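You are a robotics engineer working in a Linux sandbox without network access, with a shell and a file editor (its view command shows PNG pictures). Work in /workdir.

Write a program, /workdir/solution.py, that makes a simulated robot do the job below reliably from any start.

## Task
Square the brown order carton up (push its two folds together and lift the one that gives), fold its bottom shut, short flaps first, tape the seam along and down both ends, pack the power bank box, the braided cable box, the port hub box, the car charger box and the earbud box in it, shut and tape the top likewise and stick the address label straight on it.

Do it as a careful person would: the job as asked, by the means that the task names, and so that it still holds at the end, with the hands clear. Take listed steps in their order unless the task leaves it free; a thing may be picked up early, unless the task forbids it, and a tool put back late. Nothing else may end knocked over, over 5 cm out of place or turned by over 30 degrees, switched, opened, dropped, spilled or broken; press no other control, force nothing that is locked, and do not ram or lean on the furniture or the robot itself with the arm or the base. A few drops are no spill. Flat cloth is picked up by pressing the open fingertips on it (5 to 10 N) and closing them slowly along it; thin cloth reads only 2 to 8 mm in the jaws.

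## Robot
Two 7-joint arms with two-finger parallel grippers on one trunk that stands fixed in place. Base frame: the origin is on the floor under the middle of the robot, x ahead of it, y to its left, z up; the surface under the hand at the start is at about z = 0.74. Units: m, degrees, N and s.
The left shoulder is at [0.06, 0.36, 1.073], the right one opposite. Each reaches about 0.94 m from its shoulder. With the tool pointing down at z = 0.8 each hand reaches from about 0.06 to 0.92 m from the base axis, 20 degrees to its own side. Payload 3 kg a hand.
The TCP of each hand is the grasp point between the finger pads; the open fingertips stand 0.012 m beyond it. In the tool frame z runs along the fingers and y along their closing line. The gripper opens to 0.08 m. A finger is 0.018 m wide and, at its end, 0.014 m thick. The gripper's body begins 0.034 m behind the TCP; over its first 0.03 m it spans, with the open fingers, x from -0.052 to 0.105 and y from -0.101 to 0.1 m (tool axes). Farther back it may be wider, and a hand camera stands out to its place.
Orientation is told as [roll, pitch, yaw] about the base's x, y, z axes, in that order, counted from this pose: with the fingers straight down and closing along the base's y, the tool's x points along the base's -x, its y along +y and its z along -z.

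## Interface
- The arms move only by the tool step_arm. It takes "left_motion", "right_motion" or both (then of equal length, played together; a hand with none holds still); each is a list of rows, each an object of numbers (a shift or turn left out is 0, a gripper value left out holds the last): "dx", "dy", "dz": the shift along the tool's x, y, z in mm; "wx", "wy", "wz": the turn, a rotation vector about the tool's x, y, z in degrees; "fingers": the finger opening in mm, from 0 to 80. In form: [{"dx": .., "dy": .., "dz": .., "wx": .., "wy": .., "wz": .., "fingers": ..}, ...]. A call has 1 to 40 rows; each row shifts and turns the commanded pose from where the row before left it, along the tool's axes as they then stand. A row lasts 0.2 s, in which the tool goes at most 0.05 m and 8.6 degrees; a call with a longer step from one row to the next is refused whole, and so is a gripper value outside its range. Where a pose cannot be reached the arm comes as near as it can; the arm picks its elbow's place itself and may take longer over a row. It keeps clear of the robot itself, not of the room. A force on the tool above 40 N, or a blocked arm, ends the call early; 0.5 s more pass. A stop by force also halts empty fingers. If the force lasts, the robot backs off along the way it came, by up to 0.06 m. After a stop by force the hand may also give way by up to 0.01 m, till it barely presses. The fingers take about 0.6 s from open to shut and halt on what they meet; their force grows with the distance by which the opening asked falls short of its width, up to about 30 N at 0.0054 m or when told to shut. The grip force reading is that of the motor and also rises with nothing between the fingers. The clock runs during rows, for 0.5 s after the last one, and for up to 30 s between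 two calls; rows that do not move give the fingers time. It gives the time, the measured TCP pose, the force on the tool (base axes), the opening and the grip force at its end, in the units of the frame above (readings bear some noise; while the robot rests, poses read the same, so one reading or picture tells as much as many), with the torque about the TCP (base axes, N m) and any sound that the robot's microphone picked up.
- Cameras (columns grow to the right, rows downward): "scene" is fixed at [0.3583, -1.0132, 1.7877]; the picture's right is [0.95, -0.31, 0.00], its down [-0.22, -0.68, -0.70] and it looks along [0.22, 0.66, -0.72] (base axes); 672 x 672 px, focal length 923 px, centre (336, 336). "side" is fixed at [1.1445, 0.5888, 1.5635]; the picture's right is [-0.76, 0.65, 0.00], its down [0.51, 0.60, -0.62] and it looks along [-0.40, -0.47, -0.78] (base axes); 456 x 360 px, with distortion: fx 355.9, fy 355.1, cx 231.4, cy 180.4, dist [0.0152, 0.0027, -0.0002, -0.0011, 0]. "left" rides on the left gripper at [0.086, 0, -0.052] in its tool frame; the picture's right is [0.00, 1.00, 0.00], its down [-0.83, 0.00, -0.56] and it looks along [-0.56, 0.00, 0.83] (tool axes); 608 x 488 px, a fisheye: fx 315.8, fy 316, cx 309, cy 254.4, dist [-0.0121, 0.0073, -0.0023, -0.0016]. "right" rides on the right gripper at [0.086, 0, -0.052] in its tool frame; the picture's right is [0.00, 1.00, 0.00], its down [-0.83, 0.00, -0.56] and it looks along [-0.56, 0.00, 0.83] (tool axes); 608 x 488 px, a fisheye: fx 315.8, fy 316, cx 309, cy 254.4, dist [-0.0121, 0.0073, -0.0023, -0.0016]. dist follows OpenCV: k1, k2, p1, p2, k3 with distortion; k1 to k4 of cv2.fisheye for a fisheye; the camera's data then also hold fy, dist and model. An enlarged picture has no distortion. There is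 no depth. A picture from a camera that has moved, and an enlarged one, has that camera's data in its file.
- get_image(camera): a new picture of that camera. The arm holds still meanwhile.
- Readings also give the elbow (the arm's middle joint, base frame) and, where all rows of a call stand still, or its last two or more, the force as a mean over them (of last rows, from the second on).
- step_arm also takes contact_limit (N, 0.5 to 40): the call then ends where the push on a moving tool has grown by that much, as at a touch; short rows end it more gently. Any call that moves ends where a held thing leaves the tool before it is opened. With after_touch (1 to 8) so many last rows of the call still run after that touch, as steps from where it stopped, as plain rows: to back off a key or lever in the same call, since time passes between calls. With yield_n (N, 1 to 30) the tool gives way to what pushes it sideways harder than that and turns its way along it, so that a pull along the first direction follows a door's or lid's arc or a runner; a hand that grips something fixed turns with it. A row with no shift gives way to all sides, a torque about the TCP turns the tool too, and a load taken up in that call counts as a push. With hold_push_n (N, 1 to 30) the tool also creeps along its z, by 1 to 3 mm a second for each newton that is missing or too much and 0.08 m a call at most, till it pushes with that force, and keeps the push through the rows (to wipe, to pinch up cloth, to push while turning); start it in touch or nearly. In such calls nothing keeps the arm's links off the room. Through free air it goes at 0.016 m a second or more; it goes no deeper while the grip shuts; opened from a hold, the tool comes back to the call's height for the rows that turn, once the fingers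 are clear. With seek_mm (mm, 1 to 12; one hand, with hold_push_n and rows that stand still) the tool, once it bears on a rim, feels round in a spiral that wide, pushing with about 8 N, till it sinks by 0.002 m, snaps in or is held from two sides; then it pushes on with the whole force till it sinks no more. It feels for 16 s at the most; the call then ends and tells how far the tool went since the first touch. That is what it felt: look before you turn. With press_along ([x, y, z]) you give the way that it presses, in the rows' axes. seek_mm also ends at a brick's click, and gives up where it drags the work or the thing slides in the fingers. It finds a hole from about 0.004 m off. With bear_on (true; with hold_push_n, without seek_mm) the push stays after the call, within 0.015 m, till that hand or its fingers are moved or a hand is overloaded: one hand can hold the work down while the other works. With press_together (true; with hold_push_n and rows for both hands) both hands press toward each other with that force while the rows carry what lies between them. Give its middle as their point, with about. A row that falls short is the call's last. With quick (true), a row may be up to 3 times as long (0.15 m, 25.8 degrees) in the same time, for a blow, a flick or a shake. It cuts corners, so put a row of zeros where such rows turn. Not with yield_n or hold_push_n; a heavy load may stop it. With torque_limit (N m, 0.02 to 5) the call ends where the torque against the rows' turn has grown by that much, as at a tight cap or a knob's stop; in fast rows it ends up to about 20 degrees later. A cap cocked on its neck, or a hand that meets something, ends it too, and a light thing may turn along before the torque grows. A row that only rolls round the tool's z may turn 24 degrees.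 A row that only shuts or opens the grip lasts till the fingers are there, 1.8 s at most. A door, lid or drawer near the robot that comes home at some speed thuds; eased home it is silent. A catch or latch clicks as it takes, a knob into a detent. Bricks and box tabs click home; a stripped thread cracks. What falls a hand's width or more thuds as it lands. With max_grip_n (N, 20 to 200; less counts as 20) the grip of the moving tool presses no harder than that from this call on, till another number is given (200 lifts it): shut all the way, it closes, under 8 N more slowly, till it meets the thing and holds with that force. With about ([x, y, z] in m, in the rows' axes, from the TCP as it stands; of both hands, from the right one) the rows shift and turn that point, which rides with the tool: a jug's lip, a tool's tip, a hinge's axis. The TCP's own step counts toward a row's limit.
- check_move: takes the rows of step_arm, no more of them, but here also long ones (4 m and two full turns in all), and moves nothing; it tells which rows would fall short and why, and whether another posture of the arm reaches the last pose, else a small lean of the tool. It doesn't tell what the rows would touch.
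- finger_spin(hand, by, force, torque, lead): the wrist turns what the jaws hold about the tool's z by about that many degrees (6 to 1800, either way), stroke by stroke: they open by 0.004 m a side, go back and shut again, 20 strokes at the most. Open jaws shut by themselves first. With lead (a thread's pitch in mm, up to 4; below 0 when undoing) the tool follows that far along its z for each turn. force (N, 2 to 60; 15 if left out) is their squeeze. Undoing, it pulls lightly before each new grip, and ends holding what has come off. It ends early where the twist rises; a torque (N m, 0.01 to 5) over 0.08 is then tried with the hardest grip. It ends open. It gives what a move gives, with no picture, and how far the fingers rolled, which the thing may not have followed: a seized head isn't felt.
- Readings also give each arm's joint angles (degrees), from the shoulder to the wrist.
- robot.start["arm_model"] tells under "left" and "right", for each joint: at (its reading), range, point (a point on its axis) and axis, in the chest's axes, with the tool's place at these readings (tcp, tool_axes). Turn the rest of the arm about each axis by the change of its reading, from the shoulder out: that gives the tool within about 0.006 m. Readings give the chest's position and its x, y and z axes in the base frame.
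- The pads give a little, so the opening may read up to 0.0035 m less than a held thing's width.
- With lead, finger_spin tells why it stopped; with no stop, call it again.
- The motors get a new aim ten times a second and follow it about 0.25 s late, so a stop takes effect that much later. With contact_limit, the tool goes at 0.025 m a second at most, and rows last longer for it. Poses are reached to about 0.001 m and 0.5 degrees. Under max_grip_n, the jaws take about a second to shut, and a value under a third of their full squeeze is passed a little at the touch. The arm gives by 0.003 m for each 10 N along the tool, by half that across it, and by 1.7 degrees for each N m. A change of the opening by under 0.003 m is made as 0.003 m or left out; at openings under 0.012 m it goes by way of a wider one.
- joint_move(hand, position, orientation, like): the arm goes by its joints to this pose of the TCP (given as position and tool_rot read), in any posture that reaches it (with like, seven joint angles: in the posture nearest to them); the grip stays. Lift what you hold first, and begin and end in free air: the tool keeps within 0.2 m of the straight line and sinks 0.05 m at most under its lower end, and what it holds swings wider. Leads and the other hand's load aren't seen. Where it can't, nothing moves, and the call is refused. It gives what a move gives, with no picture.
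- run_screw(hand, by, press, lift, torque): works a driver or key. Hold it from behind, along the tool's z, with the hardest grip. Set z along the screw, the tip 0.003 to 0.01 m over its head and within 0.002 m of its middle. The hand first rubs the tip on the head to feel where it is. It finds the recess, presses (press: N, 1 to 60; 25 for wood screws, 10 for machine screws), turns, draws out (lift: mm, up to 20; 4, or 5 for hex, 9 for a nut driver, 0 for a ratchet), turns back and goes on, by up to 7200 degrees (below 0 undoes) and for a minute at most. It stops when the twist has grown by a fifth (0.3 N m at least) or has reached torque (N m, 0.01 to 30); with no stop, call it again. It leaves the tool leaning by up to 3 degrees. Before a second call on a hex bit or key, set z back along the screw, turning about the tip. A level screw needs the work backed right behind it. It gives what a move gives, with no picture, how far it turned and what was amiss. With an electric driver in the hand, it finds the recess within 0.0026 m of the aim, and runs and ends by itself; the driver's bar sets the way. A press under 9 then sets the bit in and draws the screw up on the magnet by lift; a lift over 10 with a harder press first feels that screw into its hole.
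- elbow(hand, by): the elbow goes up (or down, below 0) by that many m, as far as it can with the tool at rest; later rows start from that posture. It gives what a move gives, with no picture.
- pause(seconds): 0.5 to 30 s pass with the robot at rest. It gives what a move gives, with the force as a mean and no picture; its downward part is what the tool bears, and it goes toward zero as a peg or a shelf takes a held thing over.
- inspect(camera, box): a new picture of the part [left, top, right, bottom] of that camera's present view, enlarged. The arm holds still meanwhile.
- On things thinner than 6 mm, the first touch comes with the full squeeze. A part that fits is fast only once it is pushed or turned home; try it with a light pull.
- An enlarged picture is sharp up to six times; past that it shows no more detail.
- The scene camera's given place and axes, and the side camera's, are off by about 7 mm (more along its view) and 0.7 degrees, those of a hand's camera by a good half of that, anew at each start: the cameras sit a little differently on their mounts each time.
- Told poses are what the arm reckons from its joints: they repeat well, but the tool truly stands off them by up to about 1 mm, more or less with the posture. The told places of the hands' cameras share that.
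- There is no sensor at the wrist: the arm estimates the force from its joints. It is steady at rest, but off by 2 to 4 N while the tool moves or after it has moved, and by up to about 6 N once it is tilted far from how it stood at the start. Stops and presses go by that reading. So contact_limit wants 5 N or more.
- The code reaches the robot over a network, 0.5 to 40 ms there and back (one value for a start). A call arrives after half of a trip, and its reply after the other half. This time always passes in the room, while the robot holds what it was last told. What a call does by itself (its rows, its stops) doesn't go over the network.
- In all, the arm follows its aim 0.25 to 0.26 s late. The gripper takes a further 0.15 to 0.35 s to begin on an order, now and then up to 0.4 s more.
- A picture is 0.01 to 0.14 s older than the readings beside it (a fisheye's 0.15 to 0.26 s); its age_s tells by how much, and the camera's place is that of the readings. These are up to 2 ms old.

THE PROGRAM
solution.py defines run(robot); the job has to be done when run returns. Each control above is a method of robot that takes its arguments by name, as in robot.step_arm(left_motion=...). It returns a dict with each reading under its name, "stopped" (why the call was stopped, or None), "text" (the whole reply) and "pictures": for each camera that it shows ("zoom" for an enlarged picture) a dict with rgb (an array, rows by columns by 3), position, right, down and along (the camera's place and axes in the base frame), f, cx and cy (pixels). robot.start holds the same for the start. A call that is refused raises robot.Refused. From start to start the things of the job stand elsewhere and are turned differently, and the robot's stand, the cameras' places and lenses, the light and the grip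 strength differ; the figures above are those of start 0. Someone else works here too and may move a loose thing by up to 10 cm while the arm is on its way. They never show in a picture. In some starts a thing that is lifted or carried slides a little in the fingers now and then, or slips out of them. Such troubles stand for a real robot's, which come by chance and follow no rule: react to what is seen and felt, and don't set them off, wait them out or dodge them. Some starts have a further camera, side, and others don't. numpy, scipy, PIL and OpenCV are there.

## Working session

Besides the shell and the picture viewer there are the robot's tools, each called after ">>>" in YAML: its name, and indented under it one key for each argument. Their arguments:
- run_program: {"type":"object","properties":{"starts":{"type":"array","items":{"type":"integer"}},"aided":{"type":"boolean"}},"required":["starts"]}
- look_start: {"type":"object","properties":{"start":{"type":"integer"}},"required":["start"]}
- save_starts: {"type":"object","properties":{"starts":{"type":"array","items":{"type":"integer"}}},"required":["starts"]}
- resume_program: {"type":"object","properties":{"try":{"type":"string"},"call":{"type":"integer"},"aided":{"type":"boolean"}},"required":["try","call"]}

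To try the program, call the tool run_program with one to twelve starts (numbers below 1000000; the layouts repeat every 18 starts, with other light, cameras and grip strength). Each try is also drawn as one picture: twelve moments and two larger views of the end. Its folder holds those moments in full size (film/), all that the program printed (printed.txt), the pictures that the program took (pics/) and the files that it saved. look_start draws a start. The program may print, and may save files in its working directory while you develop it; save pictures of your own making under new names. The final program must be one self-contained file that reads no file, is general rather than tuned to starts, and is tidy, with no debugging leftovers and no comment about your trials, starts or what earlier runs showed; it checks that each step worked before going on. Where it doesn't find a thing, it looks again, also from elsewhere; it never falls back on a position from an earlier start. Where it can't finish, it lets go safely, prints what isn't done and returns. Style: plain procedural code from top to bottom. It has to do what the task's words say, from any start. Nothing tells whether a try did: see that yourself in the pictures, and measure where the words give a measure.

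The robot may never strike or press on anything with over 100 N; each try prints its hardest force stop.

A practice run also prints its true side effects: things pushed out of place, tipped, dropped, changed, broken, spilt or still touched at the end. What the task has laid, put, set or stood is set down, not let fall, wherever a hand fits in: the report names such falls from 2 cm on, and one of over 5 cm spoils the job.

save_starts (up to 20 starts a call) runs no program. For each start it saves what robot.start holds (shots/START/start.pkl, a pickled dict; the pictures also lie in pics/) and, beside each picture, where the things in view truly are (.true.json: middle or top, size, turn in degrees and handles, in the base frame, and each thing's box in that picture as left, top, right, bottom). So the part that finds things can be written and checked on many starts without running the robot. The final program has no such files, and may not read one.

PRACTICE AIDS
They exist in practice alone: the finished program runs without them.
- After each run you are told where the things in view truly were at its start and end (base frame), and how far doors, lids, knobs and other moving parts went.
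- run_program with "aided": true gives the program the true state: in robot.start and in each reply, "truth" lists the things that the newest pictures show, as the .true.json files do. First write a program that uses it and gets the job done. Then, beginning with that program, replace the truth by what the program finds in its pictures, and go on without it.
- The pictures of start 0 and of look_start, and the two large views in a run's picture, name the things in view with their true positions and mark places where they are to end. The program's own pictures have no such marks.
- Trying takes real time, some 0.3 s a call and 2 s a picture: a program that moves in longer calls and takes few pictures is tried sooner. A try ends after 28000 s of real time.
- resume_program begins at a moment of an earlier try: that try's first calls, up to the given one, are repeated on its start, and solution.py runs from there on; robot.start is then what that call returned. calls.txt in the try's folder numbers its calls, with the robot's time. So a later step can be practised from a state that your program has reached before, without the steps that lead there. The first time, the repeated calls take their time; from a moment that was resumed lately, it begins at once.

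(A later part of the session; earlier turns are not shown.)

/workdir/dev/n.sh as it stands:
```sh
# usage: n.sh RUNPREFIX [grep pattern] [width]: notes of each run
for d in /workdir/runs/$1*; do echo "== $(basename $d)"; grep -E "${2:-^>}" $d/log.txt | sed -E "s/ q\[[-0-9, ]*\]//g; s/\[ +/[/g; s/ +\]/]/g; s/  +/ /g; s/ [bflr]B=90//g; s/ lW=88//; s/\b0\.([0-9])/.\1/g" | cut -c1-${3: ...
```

>>> run_program:
  starts: [0,1,3,4,5,6,7,10]
  aided: true

```text
start 0: the program ran to its end; ended at 904 s after 540 calls; force stops 0; side effects: none; picture: runs/092_start0/film.png
truly, at the start (base frame, m): brown order carton middle [0.676, 0.099, 0.742], turned -82.0 degrees; power bank box middle [0.847, 0.296, 0.758], turned -2.0 degrees; brown order carton inside top [0.632, 0.093, 0.833], turned -82.0 degrees; braided cable box middle [0.845, 0.41, 0.753], turned -23.0 degrees; port hub box middle [0.827, -0.249, 0.754], turned -11.0 degrees; car charger box middle [0.639, 0.381, 0.758], turned -18.0 degrees; earbud box middle [0.653, 0.289, 0.759], turned 13.0 degrees; address label middle [0.817, -0.425, 0.815], turned -60.0 degrees; brown order carton back wall middle [0.7, -0.08, 0.752], turned to 178.0 degrees (shut 90.0, open 0.0); brown order carton back bottom flap middle [0.605, -0.092, 0.752], turned to 0.0 degrees (shut 90.0, open 0.0); brown order carton right bottom flap middle [0.614, -0.132, 0.745], turned to -0.0 degrees (shut 90.0, open 0.0); brown order carton right wall middle [0.706, -0.12, 0.745], turned to 2.0 degrees (shut 90.0, open 0.0); brown order carton left bottom flap middle [0.579, 0.126, 0.749], turned to 0.0 degrees (shut 90.0, open 0.0); brown order carton right top flap middle [0.797, -0.107, 0.745], turned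 to -0.0 degrees (shut 90.0, open 0.0); brown order carton back top flap middle [0.796, -0.067, 0.752], turned to 0.0 degrees (shut 90.0, open 0.0); brown order carton front bottom flap middle [0.581, 0.086, 0.742], turned to 0.0 degrees (shut 90.0, open 0.0)
truly, at the end (base frame, m): brown order carton middle [0.657, -0.071, 0.792], turned -180.0 degrees; power bank box middle [0.558, 0.012, 0.765], turned 91.0 degrees; brown order carton inside top [0.656, 0.021, 0.748], turned -180.0 degrees; braided cable box middle [0.759, 0.012, 0.76], turned 92.0 degrees; port hub box middle [0.706, 0.036, 0.761], turned -87.0 degrees; car charger box middle [0.631, 0.349, 0.758], turned 8.0 degrees; earbud box middle [0.654, 0.292, 0.759], turned 10.0 degrees; address label middle [0.817, -0.425, 0.815], turned -60.0 degrees; brown order carton back top flap middle [0.65, 0.141, 0.879], turned to -37.8 degrees (shut 90.0, open 0.0); brown order carton front top flap middle [0.657, -0.098, 0.88], turned to -36.9 degrees (shut 90.0, open 0.0); red tape gun middle [0.619, -0.398, 0.769], turned 94.0 degrees; brown order carton back wall middle [0.65, 0.113, 0.792], turned to 92.1 degrees (shut 90.0, open 0.0); brown order carton right top flap middle [0.492, 0.019, 0.874], turned to -39.8 degrees (shut 90.0, open 0.0); brown order carton left top flap middle [0.795, 0.022, 0.884], turned to -13.0 degrees (shut 90.0, open 0.0)
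truly, parts that move: brown order carton back wall turns from 90 (shut) to 0 (open) degrees: 178 at the start, 48.2 to 178 on the way, 92.1 at the end; brown order carton back bottom flap turns from 90 (shut) to 0 (open) degrees: 0 at the start, -71.3 to 90.3 on the way, 90 at the end; brown order carton right bottom flap turns from 90 (shut) to 0 (open) degrees: -0 at the start, -0.4 to 94 on the way, 89.7 at the end; brown order carton right wall turns from 90 (shut) to 0 (open) degrees: 2 at the start, 2 to 131.8 on the way, 87.9 at the end; brown order carton left bottom flap turns from 90 (shut) to 0 (open) degrees: 0 at the start, 0 to 105.5 on the way, 89.7 at the end; brown order carton right top flap turns from 90 (shut) to 0 (open) degrees: -0 at the start, -73 to -0 on the way, -39.8 at the end; brown order carton back top flap turns from 90 (shut) to 0 (open) degrees: 0 at the start, -70 to 5 on the way, -37.8 at the end; brown order carton front bottom flap turns from 90 (shut) to 0 (open) degrees: 0 at the start, -69.7 to 90.3 on the way, 90 at the end
Not done: packing the boxes, shutting and taping its top, sticking the label on. The reason: the car charger box is not in its place in the carton.

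start 1: the program ran to its end; ended at 1199 s after 688 calls; force stops 0; side effects: none; picture: runs/092_start1/film.png
truly, at the start (base frame, m): brown order carton middle [0.66, 0.108, 0.742], turned -90.0 degrees; power bank box middle [0.841, 0.274, 0.758], turned -4.0 degrees; brown order carton inside top [0.615, 0.107, 0.833], turned -90.0 degrees; braided cable box middle [0.861, 0.403, 0.753], turned 12.0 degrees; port hub box middle [0.882, -0.192, 0.754], turned 2.0 degrees; car charger box middle [0.604, 0.369, 0.758], turned -12.0 degrees; earbud box middle [0.694, 0.288, 0.759], turned -1.0 degrees; address label middle [0.868, -0.394, 0.815], turned -105.0 degrees; red tape gun middle [0.625, -0.444, 0.769], turned 96.0 degrees
truly, at the end (base frame, m): brown order carton middle [0.63, -0.126, 0.792], turned 151.0 degrees; power bank box middle [0.579, -0.008, 0.765], turned 62.0 degrees; brown order carton inside top [0.674, -0.046, 0.748], turned 151.0 degrees; braided cable box middle [0.759, -0.103, 0.76], turned 63.0 degrees; port hub box middle [0.722, -0.064, 0.761], turned -117.0 degrees; car charger box middle [0.65, -0.047, 0.761], turned 62.0 degrees; earbud box middle [0.656, -0.048, 0.798], turned 62.0 degrees; address label middle [0.696, -0.007, 0.845], turned -119.0 degrees; brown order carton front top flap middle [0.652, -0.086, 0.843], turned to 90.0 degrees (shut 90.0, open 0.0); brown order carton left top flap middle [0.746, -0.087, 0.839], turned to 89.7 degrees (shut 90.0, open 0.0); red tape gun middle [0.626, -0.437, 0.769], turned 98.0 degrees; brown order carton right top flap middle [0.597, -0.001, 0.839], turned to 89.7 degrees (shut 90.0, open 0.0); brown order carton back top flap middle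 [0.691, -0.002, 0.843], turned to 90.0 degrees (shut 90.0, open 0.0); brown order carton left wall middle [0.787, -0.108, 0.792], turned to 88.0 degrees (shut 90.0, open 0.0)
truly, parts that move: brown order carton left wall turns from 90 (shut) to 0 (open) degrees: 2 at the start, 2 to 131.8 on the way, 88 at the end; brown order carton left bottom flap turns from 90 (shut) to 0 (open) degrees: 0 at the start, 0 to 102.7 on the way, 89.7 at the end; brown order carton right wall turns from 90 (shut) to 0 (open) degrees: 2 at the start, 2 to 131.8 on the way, 88 at the end; brown order carton back wall turns from 90 (shut) to 0 (open) degrees: 178 at the start, 48.2 to 178 on the way, 92 at the end; brown order carton left top flap turns from 90 (shut) to 0 (open) degrees: 0 at the start, -30.1 to 95.2 on the way, 89.7 at the end; brown order carton right top flap turns from 90 (shut) to 0 (open) degrees: -0 at the start, -72.1 to 101.1 on the way, 89.7 at the end; brown order carton right bottom flap turns from 90 (shut) to 0 (open) degrees: -0 at the start, -0 to 97.5 on the way, 89.7 at the end; brown order carton back top flap turns from 90 (shut) to 0 (open) degrees: 0 at the start, -70.2 to 90.2 on the way, 90 at the end
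The carton is packed, taped and labelled.

start 3: the program ran to its end; ended at 1190 s after 665 calls; force stops 0; side effects: none; picture: runs/092_start3/film.png
truly, at the start (base frame, m): brown order carton middle [0.696, 0.085, 0.742], turned -87.0 degrees; power bank box middle [0.819, 0.278, 0.758], turned -3.0 degrees; brown order carton inside top [0.651, 0.083, 0.833], turned -87.0 degrees; braided cable box middle [0.884, 0.401, 0.753], turned 11.0 degrees; port hub box middle [0.779, -0.251, 0.754], turned -1.0 degrees; car charger box middle [0.679, 0.394, 0.758], turned -25.0 degrees; earbud box middle [0.647, 0.268, 0.759], turned 9.0 degrees; address label middle [0.784, -0.434, 0.815], turned -105.0 degrees; brown order carton back bottom flap middle [0.609, -0.099, 0.752], turned to 0.0 degrees (shut 90.0, open 0.0); brown order carton left bottom flap middle [0.602, 0.121, 0.749], turned to 0.0 degrees (shut 90.0, open 0.0); brown order carton back wall middle [0.705, -0.095, 0.752], turned to 178.0 degrees (shut 90.0, open 0.0); brown order carton left wall middle [0.694, 0.125, 0.749], turned to 2.0 degrees (shut 90.0, open 0.0); brown order carton front bottom flap middle [0.6, 0.08, 0.742], turned to 0.0 degrees (shut 90.0, open 0.0); red tape gun middle [0.635, -0.422, 0.769], turned 90.0 degrees; brown order carton left top flap middle [0.786, 0.13, 0.749], turned to 0.0 degrees (shut 90.0, open 0.0); brown order carton back top flap middle [0.801, -0.09, 0.752], turned to 0.0 degrees (shut 90.0, open 0.0)
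truly, at the end (base frame, m): brown order carton middle [0.631, -0.125, 0.792], turned 151.0 degrees; power bank box middle [0.582, -0.005, 0.765], turned 61.0 degrees; brown order carton inside top [0.675, -0.045, 0.748], turned 151.0 degrees; braided cable box middle [0.757, -0.112, 0.76], turned 62.0 degrees; port hub box middle [0.724, -0.067, 0.761], turned -118.0 degrees; car charger box middle [0.655, -0.044, 0.761], turned 62.0 degrees; earbud box middle [0.657, -0.048, 0.798], turned 61.0 degrees; address label middle [0.696, -0.006, 0.846], turned -119.0 degrees; brown order carton front top flap middle [0.653, -0.086, 0.843], turned to 90.1 degrees (shut 90.0, open 0.0); brown order carton left top flap middle [0.748, -0.087, 0.839], turned to 89.8 degrees (shut 90.0, open 0.0); red tape gun middle [0.63, -0.422, 0.769], turned 89.0 degrees; brown order carton right top flap middle [0.599, -0.001, 0.839], turned to 89.8 degrees (shut 90.0, open 0.0); brown order carton back top flap middle [0.694, -0.003, 0.843], turned to 90.1 degrees (shut 90.0, open 0.0); brown order carton left wall middle [0.789, -0.108, 0.792], turned to 88.6 degrees (shut 90.0, open 0.0)
truly, parts that move: brown order carton back bottom flap turns from 90 (shut) to 0 (open) degrees: 0 at the start, -72.4 to 90.3 on the way, 90 at the end; brown order carton left bottom flap turns from 90 (shut) to 0 (open) degrees: 0 at the start, 0 to 106.5 on the way, 89.7 at the end; brown order carton back wall turns from 90 (shut) to 0 (open) degrees: 178 at the start, 48.5 to 178 on the way, 91.4 at the end; brown order carton left wall turns from 90 (shut) to 0 (open) degrees: 2 at the start, 2 to 131.5 on the way, 88.6 at the end; brown order carton front bottom flap turns from 90 (shut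) to 0 (open) degrees: 0 at the start, -72.3 to 90.3 on the way, 90 at the end; brown order carton left top flap turns from 90 (shut) to 0 (open) degrees: 0 at the start, -30.5 to 101.6 on the way, 89.8 at the end; brown order carton back top flap turns from 90 (shut) to 0 (open) degrees: 0 at the start, -70.2 to 90.3 on the way, 90.1 at the end; brown order carton right bottom flap turns from 90 (shut) to 0 (open) degrees: -0 at the start, -0 to 100.3 on the way, 89.7 at the end
The carton is packed, taped and labelled.

start 4: the program ran to its end; ended at 1270 s after 721 calls; force stops 0; side effects: none; picture: runs/092_start4/film.png
truly, at the start (base frame, m): brown order carton middle [0.686, 0.094, 0.742], turned -92.0 degrees; power bank box middle [0.823, 0.29, 0.758], turned -7.0 degrees; brown order carton inside top [0.641, 0.096, 0.833], turned -92.0 degrees; braided cable box middle [0.847, 0.417, 0.753], turned 11.0 degrees; port hub box middle [0.813, -0.274, 0.754], turned -25.0 degrees; car charger box middle [0.679, 0.41, 0.758], turned 27.0 degrees; earbud box middle [0.69, 0.284, 0.759], turned -3.0 degrees; address label middle [0.886, -0.409, 0.815], turned -81.0 degrees; brown order carton back wall middle [0.681, -0.086, 0.752], turned to 178.0 degrees (shut 90.0, open 0.0); brown order carton back bottom flap middle [0.584, -0.083, 0.752], turned to 0.0 degrees (shut 90.0, open 0.0); brown order carton back top flap middle [0.777, -0.088, 0.752], turned to 0.0 degrees (shut 90.0, open 0.0); red tape gun middle [0.647, -0.437, 0.769], turned 82.0 degrees; brown order carton left bottom flap middle [0.595, 0.137, 0.749], turned to 0.0 degrees (shut 90.0, open 0.0); brown order carton front bottom flap middle [0.59, 0.097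, 0.742], turned to 0.0 degrees (shut 90.0, open 0.0); brown order carton front top flap middle [0.782, 0.091, 0.742], turned to 0.0 degrees (shut 90.0, open 0.0); brown order carton left wall middle [0.687, 0.134, 0.749], turned to 2.0 degrees (shut 90.0, open 0.0)
truly, at the end (base frame, m): brown order carton middle [0.632, -0.126, 0.792], turned 151.0 degrees; power bank box middle [0.583, -0.002, 0.765], turned 62.0 degrees; brown order carton inside top [0.676, -0.045, 0.748], turned 151.0 degrees; braided cable box middle [0.758, -0.103, 0.76], turned 60.0 degrees; port hub box middle [0.723, -0.059, 0.761], turned -118.0 degrees; car charger box middle [0.656, -0.045, 0.763], turned 62.0 degrees; earbud box middle [0.664, -0.048, 0.8], turned 62.0 degrees; address label middle [0.69, -0.003, 0.845], turned -120.0 degrees; brown order carton front top flap middle [0.654, -0.086, 0.843], turned to 90.0 degrees (shut 90.0, open 0.0); brown order carton left top flap middle [0.749, -0.086, 0.839], turned to 89.7 degrees (shut 90.0, open 0.0); red tape gun middle [0.641, -0.422, 0.769], turned 81.0 degrees; brown order carton right top flap middle [0.599, -0.002, 0.839], turned to 89.7 degrees (shut 90.0, open 0.0); brown order carton back top flap middle [0.694, -0.002, 0.843], turned to 89.9 degrees (shut 90.0, open 0.0); brown order carton left wall middle [0.79, -0.107, 0.792], turned to 88.4 degrees (shut 90.0, open 0.0); brown order carton back wall middle [0.716, 0.038, 0.792], turned to 91.6 degrees (shut 90.0, open 0.0)
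truly, parts that move: brown order carton back wall turns from 90 (shut) to 0 (open) degrees: 178 at the start, 48 to 178 on the way, 91.6 at the end; brown order carton back bottom flap turns from 90 (shut) to 0 (open) degrees: 0 at the start, -72 to 90.3 on the way, 90 at the end; brown order carton back top flap turns from 90 (shut) to 0 (open) degrees: 0 at the start, -71.1 to 90.3 on the way, 89.9 at the end; brown order carton left bottom flap turns from 90 (shut) to 0 (open) degrees: 0 at the start, 0 to 105 on the way, 89.7 at the end; brown order carton front bottom flap turns from 90 (shut) to 0 (open) degrees: 0 at the start, -71.8 to 90.3 on the way, 90 at the end; brown order carton front top flap turns from 90 (shut) to 0 (open) degrees: 0 at the start, -71.6 to 90.3 on the way, 90 at the end; brown order carton left wall turns from 90 (shut) to 0 (open) degrees: 2 at the start, 2 to 132 on the way, 88.4 at the end; brown order carton right bottom flap turns from 90 (shut) to 0 (open) degrees: -0 at the start, -0 to 98.8 on the way, 89.7 at the end
The carton is packed, taped and labelled.

start 5: the program ran to its end; ended at 1159 s after 627 calls; force stops 0; side effects: none; picture: runs/092_start5/film.png
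truly, at the start (base frame, m): brown order carton middle [0.726, 0.101, 0.742], turned -93.0 degrees; power bank box middle [0.814, 0.293, 0.758], turned 0.0 degrees; brown order carton inside top [0.682, 0.104, 0.833], turned -93.0 degrees; braided cable box middle [0.829, 0.404, 0.753], turned 1.0 degrees; port hub box middle [0.921, -0.282, 0.754], turned 7.0 degrees; car charger box middle [0.677, 0.381, 0.758], turned -25.0 degrees; earbud box middle [0.659, 0.284, 0.759], turned -2.0 degrees; address label middle [0.856, -0.418, 0.815], turned -123.0 degrees; brown order carton left bottom flap middle [0.636, 0.146, 0.749], turned to 0.0 degrees (shut 90.0, open 0.0); red tape gun middle [0.625, -0.395, 0.769], turned 90.0 degrees; brown order carton left wall middle [0.728, 0.142, 0.749], turned to 2.0 degrees (shut 90.0, open 0.0); brown order carton front bottom flap middle [0.63, 0.106, 0.742], turned to 0.0 degrees (shut 90.0, open 0.0); brown order carton left top flap middle [0.82, 0.137, 0.749], turned to 0.0 degrees (shut 90.0, open 0.0)
truly, at the end (base frame, m): brown order carton middle [0.629, -0.123, 0.792], turned 149.0 degrees; power bank box middle [0.583, -0.003, 0.765], turned 60.0 degrees; brown order carton inside top [0.676, -0.045, 0.748], turned 149.0 degrees; braided cable box middle [0.76, -0.103, 0.76], turned 61.0 degrees; port hub box middle [0.723, -0.065, 0.761], turned -119.0 degrees; car charger box middle [0.653, -0.044, 0.761], turned 60.0 degrees; earbud box middle [0.66, -0.044, 0.798], turned 60.0 degrees; address label middle [0.7, -0.005, 0.845], turned -121.0 degrees; brown order carton front top flap middle [0.653, -0.084, 0.843], turned to 90.0 degrees (shut 90.0, open 0.0); brown order carton left top flap middle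 [0.747, -0.088, 0.839], turned to 89.8 degrees (shut 90.0, open 0.0); red tape gun middle [0.626, -0.386, 0.769], turned 91.0 degrees; brown order carton right top flap middle [0.6, 0.002, 0.839], turned to 89.8 degrees (shut 90.0, open 0.0); brown order carton back top flap middle [0.695, -0.002, 0.843], turned to 90.0 degrees (shut 90.0, open 0.0); brown order carton left wall middle [0.787, -0.11, 0.792], turned to 88.0 degrees (shut 90.0, open 0.0)
truly, parts that move: brown order carton left bottom flap turns from 90 (shut) to 0 (open) degrees: 0 at the start, 0 to 104 on the way, 89.7 at the end; brown order carton left wall turns from 90 (shut) to 0 (open) degrees: 2 at the start, 2 to 131.5 on the way, 88 at the end; brown order carton front bottom flap turns from 90 (shut) to 0 (open) degrees: 0 at the start, -71.9 to 90.3 on the way, 90 at the end; brown order carton left top flap turns from 90 (shut) to 0 (open) degrees: 0 at the start, -28.3 to 99.2 on the way, 89.8 at the end; brown order carton right bottom flap turns from 90 (shut) to 0 (open) degrees: -0 at the start, -0.2 to 99.4 on the way, 89.7 at the end; brown order carton back wall turns from 90 (shut) to 0 (open) degrees: 178 at the start, 48.5 to 178 on the way, 92 at the end; brown order carton right wall turns from 90 (shut) to 0 (open) degrees: 2 at the start, 2 to 131.5 on the way, 88 at the end; brown order carton back bottom flap turns from 90 (shut) to 0 (open) degrees: 0 at the start, -71.7 to 90.3 on the way, 90 at the end
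The carton is packed, taped and labelled.

start 6: the program ran to its end; ended at 1217 s after 696 calls; force stops 0; side effects: none; picture: runs/092_start6/film.png
truly, at the start (base frame, m): brown order carton middle [0.693, 0.073, 0.742], turned -85.0 degrees; power bank box middle [0.859, 0.284, 0.758], turned -10.0 degrees; brown order carton inside top [0.649, 0.07, 0.833], turned -85.0 degrees; braided cable box middle [0.838, 0.4, 0.753], turned 21.0 degrees; port hub box middle [0.92, -0.217, 0.754], turned 22.0 degrees; car charger box middle [0.667, 0.351, 0.758], turned -6.0 degrees; earbud box middle [0.637, 0.266, 0.759], turned 8.0 degrees; address label middle [0.799, -0.39, 0.815], turned -97.0 degrees; brown order carton back bottom flap middle [0.611, -0.113, 0.752], turned to 0.0 degrees (shut 90.0, open 0.0); brown order carton right bottom flap middle [0.618, -0.153, 0.745], turned to -0.0 degrees (shut 90.0, open 0.0); brown order carton back wall middle [0.707, -0.106, 0.752], turned to 178.0 degrees (shut 90.0, open 0.0); brown order carton right wall middle [0.711, -0.146, 0.745], turned to 2.0 degrees (shut 90.0, open 0.0); brown order carton left bottom flap middle [0.598, 0.106, 0.749], turned to 0.0 degrees (shut 90.0, open 0.0); brown order carton back top flap middle [0.803, -0.098, 0.752], turned to 0.0 degrees (shut 90.0, open 0.0); brown order carton right top flap middle [0.803, -0.138, 0.745], turned to -0.0 degrees (shut 90.0, open 0.0); brown order carton left wall middle [0.69, 0.113, 0.749], turned to 2.0 degrees (shut 90.0, open 0.0)
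truly, at the end (base frame, m): brown order carton middle [0.631, -0.123, 0.792], turned 149.0 degrees; power bank box middle [0.585, -0.005, 0.765], turned 60.0 degrees; brown order carton inside top [0.678, -0.044, 0.748], turned 149.0 degrees; braided cable box middle [0.758, -0.109, 0.76], turned 61.0 degrees; port hub box middle [0.722, -0.07, 0.761], turned -119.0 degrees; car charger box middle [0.654, -0.045, 0.761], turned 60.0 degrees; earbud box middle [0.659, -0.047, 0.798], turned 61.0 degrees; address label middle [0.699, -0.005, 0.845], turned -120.0 degrees; brown order carton front top flap middle [0.654, -0.083, 0.843], turned to 90.0 degrees (shut 90.0, open 0.0); brown order carton left top flap middle [0.749, -0.087, 0.839], turned to 89.8 degrees (shut 90.0, open 0.0); red tape gun middle [0.624, -0.416, 0.769], turned 95.0 degrees; brown order carton right top flap middle [0.602, 0.003, 0.839], turned to 89.8 degrees (shut 90.0, open 0.0); brown order carton back top flap middle [0.696, -0.001, 0.843], turned to 90.0 degrees (shut 90.0, open 0.0); brown order carton left wall middle [0.789, -0.109, 0.792], turned to 88.0 degrees (shut 90.0, open 0.0); label feeder middle [0.825, -0.394, 0.777], turned -97.0 degrees
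truly, parts that move: brown order carton back bottom flap turns from 90 (shut) to 0 (open) degrees: 0 at the start, -71.1 to 90.3 on the way, 90 at the end; brown order carton right bottom flap turns from 90 (shut) to 0 (open) degrees: -0 at the start, -0.2 to 99.8 on the way, 89.7 at the end; brown order carton back wall turns from 90 (shut) to 0 (open) degrees: 178 at the start, 48 to 178 on the way, 92 at the end; brown order carton right wall turns from 90 (shut) to 0 (open) degrees: 2 at the start, 2 to 132 on the way, 88 at the end; brown order carton left bottom flap turns from 90 (shut) to 0 (open) degrees: 0 at the start, 0 to 102.1 on the way, 89.7 at the end; brown order carton back top flap turns from 90 (shut) to 0 (open) degrees: 0 at the start, -68.5 to 90.3 on the way, 90 at the end; brown order carton right top flap turns from 90 (shut) to 0 (open) degrees: -0 at the start, -73 to 99.1 on the way, 89.8 at the end; brown order carton left wall turns from 90 (shut) to 0 (open) degrees: 2 at the start, 2 to 132 on the way, 88 at the end
The carton is packed, taped and labelled.

start 7: the program ran to its end; ended at 1192 s after 702 calls; force stops 0; side effects: none; picture: runs/092_start7/film.png
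truly, at the start (base frame, m): brown order carton middle [0.689, 0.075, 0.742], turned -79.0 degrees; power bank box middle [0.816, 0.277, 0.758], turned -7.0 degrees; brown order carton inside top [0.646, 0.066, 0.833], turned -79.0 degrees; braided cable box middle [0.851, 0.396, 0.753], turned -12.0 degrees; port hub box middle [0.799, -0.305, 0.754], turned 9.0 degrees; car charger box middle [0.655, 0.408, 0.758], turned -2.0 degrees; earbud box middle [0.69, 0.272, 0.759], turned -2.0 degrees; address label middle [0.937, -0.423, 0.815], turned -88.0 degrees; brown order carton back bottom flap middle [0.629, -0.12, 0.752], turned to 0.0 degrees (shut 90.0, open 0.0); brown order carton left bottom flap middle [0.591, 0.097, 0.749], turned to 0.0 degrees (shut 90.0, open 0.0); brown order carton left wall middle [0.682, 0.114, 0.749], turned to 2.0 degrees (shut 90.0, open 0.0); brown order carton back wall middle [0.724, -0.102, 0.752], turned to 178.0 degrees (shut 90.0, open 0.0); red tape gun middle [0.649, -0.419, 0.769], turned 86.0 degrees; brown order carton front bottom flap middle [0.595, 0.056, 0.742], turned to 0.0 degrees (shut 90.0, open 0.0); brown order carton left top flap middle [0.772, 0.132, 0.749], turned to 0.0 degrees (shut 90.0, open 0.0)
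truly, at the end (base frame, m): brown order carton middle [0.627, -0.122, 0.792], turned 151.0 degrees; power bank box middle [0.581, 0.0, 0.765], turned 61.0 degrees; brown order carton inside top [0.672, -0.042, 0.748], turned 151.0 degrees; braided cable box middle [0.755, -0.103, 0.76], turned 63.0 degrees; port hub box middle [0.721, -0.059, 0.761], turned -117.0 degrees; earbud box middle [0.653, -0.042, 0.798], turned 61.0 degrees; address label middle [0.692, -0.005, 0.845], turned -120.0 degrees; brown order carton front top flap middle [0.649, -0.082, 0.843], turned to 90.0 degrees (shut 90.0, open 0.0); brown order carton left top flap middle [0.744, -0.084, 0.839], turned to 89.7 degrees (shut 90.0, open 0.0); red tape gun middle [0.646, -0.411, 0.769], turned 87.0 degrees; brown order carton right top flap middle [0.595, 0.003, 0.839], turned to 89.7 degrees (shut 90.0, open 0.0); brown order carton back top flap middle [0.689, 0.001, 0.843], turned to 90.0 degrees (shut 90.0, open 0.0); brown order carton left wall middle [0.784, -0.105, 0.792], turned to 88.0 degrees (shut 90.0, open 0.0); brown order carton back wall middle [0.712, 0.041, 0.792], turned to 92.0 degrees (shut 90.0, open 0.0)
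truly, parts that move: brown order carton back bottom flap turns from 90 (shut) to 0 (open) degrees: 0 at the start, -72.2 to 90.3 on the way, 90 at the end; brown order carton left bottom flap turns from 90 (shut) to 0 (open) degrees: 0 at the start, 0 to 105.4 on the way, 89.7 at the end; brown order carton left wall turns from 90 (shut) to 0 (open) degrees: 2 at the start, 2 to 132 on the way, 88 at the end; brown order carton back wall turns from 90 (shut) to 0 (open) degrees: 178 at the start, 48 to 178 on the way, 92 at the end; brown order carton front bottom flap turns from 90 (shut) to 0 (open) degrees: 0 at the start, -71.7 to 90.3 on the way, 90 at the end; brown order carton left top flap turns from 90 (shut) to 0 (open) degrees: 0 at the start, -30.8 to 95.8 on the way, 89.7 at the end; brown order carton right bottom flap turns from 90 (shut) to 0 (open) degrees: -0 at the start, -0 to 99.6 on the way, 89.7 at the end; brown order carton front top flap turns from 90 (shut) to 0 (open) degrees: 0 at the start, -70.6 to 90.3 on the way, 90 at the end
The carton is packed, taped and labelled.

start 10: the program ran to its end; ended at 1289 s after 743 calls; force stops 0; side effects: none; picture: runs/092_start10/film.png
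truly, at the start (base frame, m): brown order carton middle [0.692, 0.07, 0.742], turned -98.0 degrees; power bank box middle [0.83, 0.278, 0.758], turned 3.0 degrees; brown order carton inside top [0.648, 0.075, 0.833], turned -98.0 degrees; braided cable box middle [0.865, 0.368, 0.753], turned 5.0 degrees; port hub box middle [0.883, -0.16, 0.754], turned -7.0 degrees; car charger box middle [0.693, 0.39, 0.758], turned 9.0 degrees; earbud box middle [0.686, 0.273, 0.759], turned -19.0 degrees; address label middle [0.797, -0.447, 0.815], turned -111.0 degrees; brown order carton right bottom flap middle [0.571, -0.136, 0.745], turned to -0.0 degrees (shut 90.0, open 0.0); brown order carton back bottom flap middle [0.573, -0.096, 0.752], turned to 0.0 degrees (shut 90.0, open 0.0); brown order carton right wall middle [0.663, -0.149, 0.745], turned to 2.0 degrees (shut 90.0, open 0.0); brown order carton back wall middle [0.668, -0.109, 0.752], turned to 178.0 degrees (shut 90.0, open 0.0); brown order carton left bottom flap middle [0.606, 0.122, 0.749], turned to 0.0 degrees (shut 90.0, open 0.0); brown order carton front bottom flap middle [0.597, 0.082, 0.742], turned to 0.0 degrees (shut 90.0, open 0.0); brown order carton right top flap middle [0.755, -0.161, 0.745], turned to -0.0 degrees (shut 90.0, open 0.0); brown order carton left wall middle [0.698, 0.109, 0.749], turned to 2.0 degrees (shut 90.0, open 0.0)
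truly, at the end (base frame, m): brown order carton middle [0.631, -0.124, 0.792], turned 150.0 degrees; power bank box middle [0.582, -0.004, 0.765], turned 62.0 degrees; braided cable box middle [0.761, -0.104, 0.76], turned 62.0 degrees; port hub box middle [0.722, -0.069, 0.761], turned -118.0 degrees; car charger box middle [0.655, -0.045, 0.761], turned 61.0 degrees; earbud box middle [0.659, -0.047, 0.798], turned 61.0 degrees; address label middle [0.697, -0.005, 0.845], turned -120.0 degrees; brown order carton front top flap middle [0.654, -0.085, 0.843], turned to 90.0 degrees (shut 90.0, open 0.0); brown order carton left top flap middle [0.749, -0.088, 0.839], turned to 89.8 degrees (shut 90.0, open 0.0); red tape gun middle [0.66, -0.444, 0.769], turned 90.0 degrees; brown order carton right top flap middle [0.601, 0.001, 0.839], turned to 89.8 degrees (shut 90.0, open 0.0); brown order carton back top flap middle [0.695, -0.002, 0.843], turned to 90.0 degrees (shut 90.0, open 0.0); brown order carton left wall middle [0.789, -0.11, 0.792], turned to 87.9 degrees (shut 90.0, open 0.0)
truly, parts that move: brown order carton right bottom flap turns from 90 (shut) to 0 (open) degrees: -0 at the start, -0 to 99.7 on the way, 89.7 at the end; brown order carton back bottom flap turns from 90 (shut) to 0 (open) degrees: 0 at the start, -72.4 to 90.3 on the way, 90 at the end; brown order carton right wall turns from 90 (shut) to 0 (open) degrees: 2 at the start, 2 to 132.1 on the way, 87.9 at the end; brown order carton back wall turns from 90 (shut) to 0 (open) degrees: 178 at the start, 47.9 to 178 on the way, 92.1 at the end; brown order carton left bottom flap turns from 90 (shut) to 0 (open) degrees: 0 at the start, 0 to 104.6 on the way, 89.7 at the end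; brown order carton front bottom flap turns from 90 (shut) to 0 (open) degrees: 0 at the start, -71.4 to 90.3 on the way, 90 at the end; brown order carton right top flap turns from 90 (shut) to 0 (open) degrees: -0 at the start, -71.3 to 101.2 on the way, 89.8 at the end; brown order carton left wall turns from 90 (shut) to 0 (open) degrees: 2 at the start, 2 to 132.1 on the way, 87.9 at the end
The carton is packed, taped and labelled.
```

```bash
cd /workdir; cp solution.py old/sol_092.py; sh dev/n.sh 092 'FAILED|taped|snap|thud|left the' 150
```

```text
== 092_start0
#193 roll:1020 t366 L(3,-1,15)w79.4 R(-5,2,-6)w22.1 [.464 .074 1.039] bT=2 !['heard: snap']
> 214 taped .74 1.0
#403 lay_box:1277 t724 L(-1,0,0)w0.0 [.638 .323 .99] bT=-38 fT=-37 lT=-13 rT=-40 !['heard: thud', 'row 5 (left hand): the held thing left the tool']
> 403 FAILED a move fell short (stopped in row 5 (left hand): the held thing left the tool; the commanded pose is now the measured one)
> 426 FAILED the fingers landed on something
> 449 FAILED the fingers landed on something
> 471 FAILED the fingers landed on something
> 494 FAILED the fingers landed on something
> 517 FAILED the fingers landed on something
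> 532 FAILED the car charger box is not in its place in the carton
== 092_start1
#182 roll:1020 t346 L(1,-2,17)w79.5 R(-7,2,-3)w22.2 [.461 .068 1.037] bT=2 !['heard: snap']
> 203 taped .72 1.0
> 412 FAILED the fingers landed on something
#612 press:189 t1069 L(-1,-1,19)w79.5 R(-6,0,-3)w21.8 [.439 .078 .93] bT=90 fT=90 lT=90 rT=90 !['heard: snap, rip']
#615 roll:1020 t1072 L(-1,-1,19)w79.5 R(-9,0,-2)w22.2 [.462 .063 .947] bT=90 fT=90 lT=90 rT=90 !['heard: snap']
> 636 taped .64 1.0
== 092_start10
#185 roll:1020 t358 L(-0,-1,20)w79.7 R(-5,3,0)w23.1 [.456 .076 1.038] !['heard: snap']
> 215 taped .78 1.0
#255 take_box:1262 t490 L(1,-2,2)w0.0 [.815 .294 .854] bT=-38 fT=-39 lT=-14 !['row 5 (left hand): the held thing left the tool']
> 255 FAILED a move fell short (stopped in row 5 (left hand): the held thing left the tool; the commanded pose is now the measured one)
> 339 FAILED the fingers missed the braided cable box
> 401 FAILED a move fell short (stopped in row 1 (right hand): the arm was blocked (forearm on something outside); the commanded pose is now th
#631 roll:1020 t1090 L(-2,2,20)w78.8 R(4,-4,-2)w27.2 [.902 -.188 .943] bT=90 fT=90 rT=90 !['heard: snap, rip', 'hardest press of base, trunk or arm so
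#657 roll:1020 t1140 L(-4,-1,21)w79.5 R(-8,3,0)w22.5 [.392 .112 .854] bT=90 fT=90 lT=90 rT=90 !['heard: rip, snap, rip', 'hardest press of base, trunk
#665 roll:1020 t1149 L(-3,-1,20)w79.5 R(-7,1,-0)w23.1 [.46 .071 .948] bT=90 fT=90 lT=90 rT=90 !['heard: snap', 'hardest press of base, trunk or arm so
> 695 taped .68 1.0
== 092_start3
#185 roll:1020 t354 L(2,-2,14)w79.6 R(-6,4,-5)w21.9 [.465 .076 1.038] bT=1 lW=89 !['heard: snap']
> 215 taped .74 1.0
#549 roll:1020 t990 L(1,2,19)w79.6 R(8,-2,-6)w22.8 [.902 -.192 .926] bT=90 fT=90 rT=90 !['heard: rip, snap, rip']
#584 press:189 t1049 L(3,-2,14)w79.8 R(-3,1,-2)w21.9 [.442 .081 .93] bT=90 fT=90 lT=90 rT=90 !['heard: snap, rip']
#587 roll:1020 t1052 L(4,-3,14)w79.8 R(-10,4,-1)w22.1 [.464 .066 .948] bT=90 fT=90 lT=90 rT=90 !['heard: snap']
> 617 taped .66 1.0
== 092_start4
#178 roll:1020 t349 L(3,-2,18)w79.4 R(-1,5,-3)w22.6 [.459 .077 1.034] bT=2 !['heard: snap']
> 199 taped .78 1.0
#528 roll:1020 t942 L(-2,1,17)w79.0 R(8,-1,-3)w25.5 [.9 -.187 .926] bT=90 fT=90 rT=90 !['heard: rip, snap, rip']
#550 roll:1020 t979 L(-5,3,18)w79.8 R(2,1,6)w22.0 [.537 .023 1.039] bT=90 fT=90 lT=90 rT=90 !['heard: snap']
> 550 FAILED the tape did not run along the seam
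#607 roll:1020 t1070 L(-2,3,12)w80.0 R(8,0,-4)w26.4 [.901 -.187 .943] bT=90 fT=90 rT=90 !['heard: snap, rip']
#645 press:189 t1132 L(-1,-1,18)w79.8 R(-1,5,-3)w22.6 [.44 .078 .934] bT=90 fT=90 lT=90 rT=90 !['heard: snap, rip']
#650 roll:1020 t1136 L(-1,-1,17)w79.8 R(-3,4,-3)w23.5 [.461 .065 .945] bT=90 fT=90 lT=90 rT=90 !['heard: snap']
> 671 taped .64 1.0
== 092_start5
#193 roll:1020 t368 L(2,-1,20)w79.8 R(-7,4,-4)w22.1 [.468 .073 1.034] bT=2 !['heard: snap']
> 214 taped .74 1.0
#521 roll:1020 t965 L(-1,2,21)w79.5 R(9,-6,-7)w22.7 [.9 -.192 .925] bT=90 fT=90 rT=90 !['heard: rip, snap, rip']
#556 roll:1020 t1026 L(-3,2,20)w79.8 R(-6,2,-5)w22.1 [.452 .077 .94] bT=90 fT=90 lT=90 rT=90 !['heard: snap, rip']
#558 roll:1020 t1028 L(-2,2,19)w79.8 R(-8,3,-4)w22.1 [.465 .07 .95] bT=90 fT=90 lT=90 rT=90 !['heard: snap']
> 579 taped .64 1.0
== 092_start6
#198 roll:1020 t370 L(-1,0,19)w79.9 R(-2,4,-7)w22.4 [.46 .076 1.033] bT=1 !['heard: snap']
> 228 taped .74 1.0
> 411 FAILED the fingers landed on something
#582 roll:1020 t1016 L(-3,2,19)w79.1 R(7,-1,-6)w23.2 [.903 -.188 .925] bT=90 fT=90 rT=90 !['heard: rip, snap, rip']
#617 roll:1020 t1076 L(-1,-0,22)w79.7 R(-4,4,-8)w21.9 [.453 .079 .94] bT=90 fT=90 lT=90 rT=90 !['heard: snap, rip']
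#619 roll:1020 t1078 L(-1,-0,22)w79.7 R(-4,3,-6)w22.1 [.466 .072 .95] bT=90 fT=90 lT=90 rT=90 !['heard: snap']
> 649 taped .64 1.0
== 092_start7
#193 roll:1020 t355 L(4,-4,18)w79.8 R(-10,7,-1)w22.0 [.47 .074 1.035] bT=1 !['heard: snap']
> 214 taped .7 1.0
> 370 FAILED the right hand met nothing where it should press
#587 roll:1020 t996 L(-1,5,19)w79.2 R(6,-4,-3)w22.9 [.896 -.19 .925] bT=90 fT=90 rT=90 !['heard: rip, snap, rip']
#624 roll:1020 t1058 L(0,-1,18)w79.5 R(-7,4,-6)w22.0 [.45 .078 .938] bT=90 fT=90 lT=90 rT=90 !['heard: snap, rip']
#626 roll:1020 t1060 L(1,-2,18)w79.5 R(-11,5,-4)w22.0 [.462 .07 .946] bT=90 fT=90 lT=90 rT=90 !['heard: snap']
> 647 taped .62 1.0
```

```bash
cd /workdir; grep -E '^>' runs/092_start0/log.txt | tail -62 | sed -E "s/ q\[[-0-9, ]*\]//g; s/\[ +/[/g; s/ +\]/]/g; s/  +/ /g; s/ [bflr]B=90//g; s/ lW=88//; s/\b0\.([0-9])/.\1/g" | cut -c1-140
```

```text
> 289 inside {'bank': [-96, -8, 18, 0, 0]}
> 289 found -.0995
> 293 cable [.845 .41 -22.826] err [-.1 -.3 .2] [1.0, .29, .5]
> 296 cable [.844 .409 -22.695] err [-.5 -.6 .3] [.95, .51, .42]
> 303 see [.654 .022 1.271] err [-.7 1.9 1.3] 91 [-12. -38. -43. -38.] 1.0 bT=-38 fT=-37 lT=-13 rT=-40
> 306 gap -.0001
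> 313 see [.654 .021 .869] err [-1.3 1. .9] 91 [-12. -38. -42. -39.] .98 bT=-38 fT=-37 lT=-13 rT=-40
> 316 inside {'bank': [-96, -8, 18, 0, 0], 'cable': [20, -9, 11, 1, 4]}
> 316 found .0184
> 326 see [.654 .021 .85] err [-1.3 1. .9] 92 [-12. -39. -42. -38.] .99 bT=-38 fT=-37 lT=-13 rT=-40
> 329 inside {'bank': [-96, -8, 18, 0, 0], 'cable': [104, -11, 13, 1, 0]}
> 329 found .1038
> 333 hub [.827 -.249 -10.688] err [.4 -.2 .3] [.47, 1.0, .38, .44]
> 349 see [.654 .021 .998] err [-1.2 1. 1.] 91 [-12. -39. -42. -39.] .99 bT=-38 fT=-37 lT=-13 rT=-40
> 352 hub [.856 -.226 -7.504] err [-.2 .8 .5] [.47, 1.0, .41, .47]
> 355 hub [.858 -.226 -7.814] err [1.6 1.4 .2] [.76, .95, 1.0, .47]
> 362 see [.655 .02 .142] err [-.1 .3 .1] 93 [-13. -38. -42. -40.] .94 bT=-38 fT=-37 lT=-13
> 365 gap -.0006
> 372 see [.654 .021 .978] err [-1.3 1.1 1.] 91 [-12. -39. -42. -40.] .98 bT=-38 fT=-37 lT=-13 rT=-40
> 375 inside {'bank': [-96, -7, 18, 0, 0], 'cable': [104, -11, 13, 1, 0], 'hub': [23, 12, 13, -1, 4]}
> 375 found .02
> 385 see [.654 .021 .931] err [-1.4 1. .9] 92 [-12. -39. -42. -39.] .98 bT=-38 fT=-37 lT=-13 rT=-40
> 388 inside {'bank': [-96, -7, 18, 0, 0], 'cable': [105, -11, 13, 1, 0], 'hub': [53, 14, 14, 2, 0]}
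> 388 found .0504
> 392 charger [.639 .378 -15.889] err [-.2 -3.3 2.1] [.98]
> 395 charger [.637 .381 -17.747] err [-1.9 -.2 .3] [.73]
> 402 see [.654 .021 1.271] err [-.9 1.4 1.3] 91 [-12. -39. -43. -38.] .99 bT=-38 fT=-37 lT=-13 rT=-40
> 403 FAILED a move fell short (stopped in row 5 (left hand): the held thing left the tool; the commanded pose is now the measured one)
> 415 see [.654 .021 .959] err [-1.2 .9 1.] 92 [-12. -39. -42. -40.] .97 bT=-38 fT=-37 lT=-13 rT=-40
> 418 inside {'bank': [-96, -7, 18, 0, 0], 'cable': [105, -11, 13, 1, 0], 'hub': [52, 14, 14, 2, 0]}
> 418 found None
> 421 charger [.631 .346 9.004] err [-.2 -3. 1.] [.96]
> 424 charger [.628 .348 7.911] err [-2.7 -1.2 -.1] [.86]
> 426 FAILED the fingers landed on something
> 438 see [.654 .021 .968] err [-1.4 1. 1.] 92 [-12. -40. -42. -41.] .97 bT=-38 fT=-37 lT=-13 rT=-40
> 441 inside {'bank': [-96, -7, 18, 0, 0], 'cable': [105, -11, 13, 1, 0], 'hub': [53, 14, 14, 2, 0]}
> 441 found None
> 444 charger [.631 .346 9.112] err [-.5 -3.3 1.1] [1.0]
> 447 charger [.629 .348 7.764] err [-2.4 -1.5 -.2] [.82]
> 449 FAILED the fingers landed on something
> 460 see [.654 .021 .894] err [-1.4 1.3 .9] 92 [-12. -38. -42. -40.] .99 bT=-38 fT=-37 lT=-13 rT=-40
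> 463 inside {'bank': [-96, -8, 18, 0, 0], 'cable': [105, -11, 13, 1, 0], 'hub': [53, 14, 14, 2, 0]}
> 463 found None
> 466 charger [.63 .346 8.984] err [-.6 -3.3 1.] [1.0]
> 469 charger [.628 .348 7.344] err [-2.5 -1.4 -.7] [.84]
> 471 FAILED the fingers landed on something
> 483 see [.653 .021 .895] err [-1.5 1.2 .9] 92 [-12. -38. -42. -39.] .98 bT=-38 fT=-37 lT=-13 rT=-40
> 486 inside {'bank': [-96, -8, 18, 0, 0], 'cable': [105, -11, 13, 1, 0], 'hub': [53, 14, 14, 2, 0]}
> 486 found None
> 489 charger [.631 .345 7.671] err [-.5 -4. -.3] [.99]
> 492 charger [.629 .347 6.948] err [-2.1 -1.9 -1.1] [.85]
> 494 FAILED the fingers landed on something
> 506 see [.654 .021 .953] err [-1.4 1. 1.] 92 [-12. -39. -42. -40.] .98 bT=-38 fT=-37 lT=-13 rT=-40
> 509 inside {'bank': [-96, -7, 18, 0, 0], 'cable': [105, -11, 13, 1, 0], 'hub': [53, 14, 14, 2, 0]}
> 509 found None
> 512 charger [.631 .345 7.501] err [-.3 -4. -.5] [1.0]
> 515 charger [.629 .347 6.787] err [-2. -2. -1.2] [.84]
> 517 FAILED the fingers landed on something
> 529 see [.654 .021 .916] err [-1.5 1.4 .9] 92 [-12. -38. -42. -39.] .98 bT=-38 fT=-37 lT=-13 rT=-40
> 532 inside {'bank': [-96, -8, 18, 0, 0], 'cable': [105, -11, 13, 1, 0], 'hub': [53, 14, 14, 2, 0]}
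> 532 found None
> 532 FAILED the car charger box is not in its place in the carton
```

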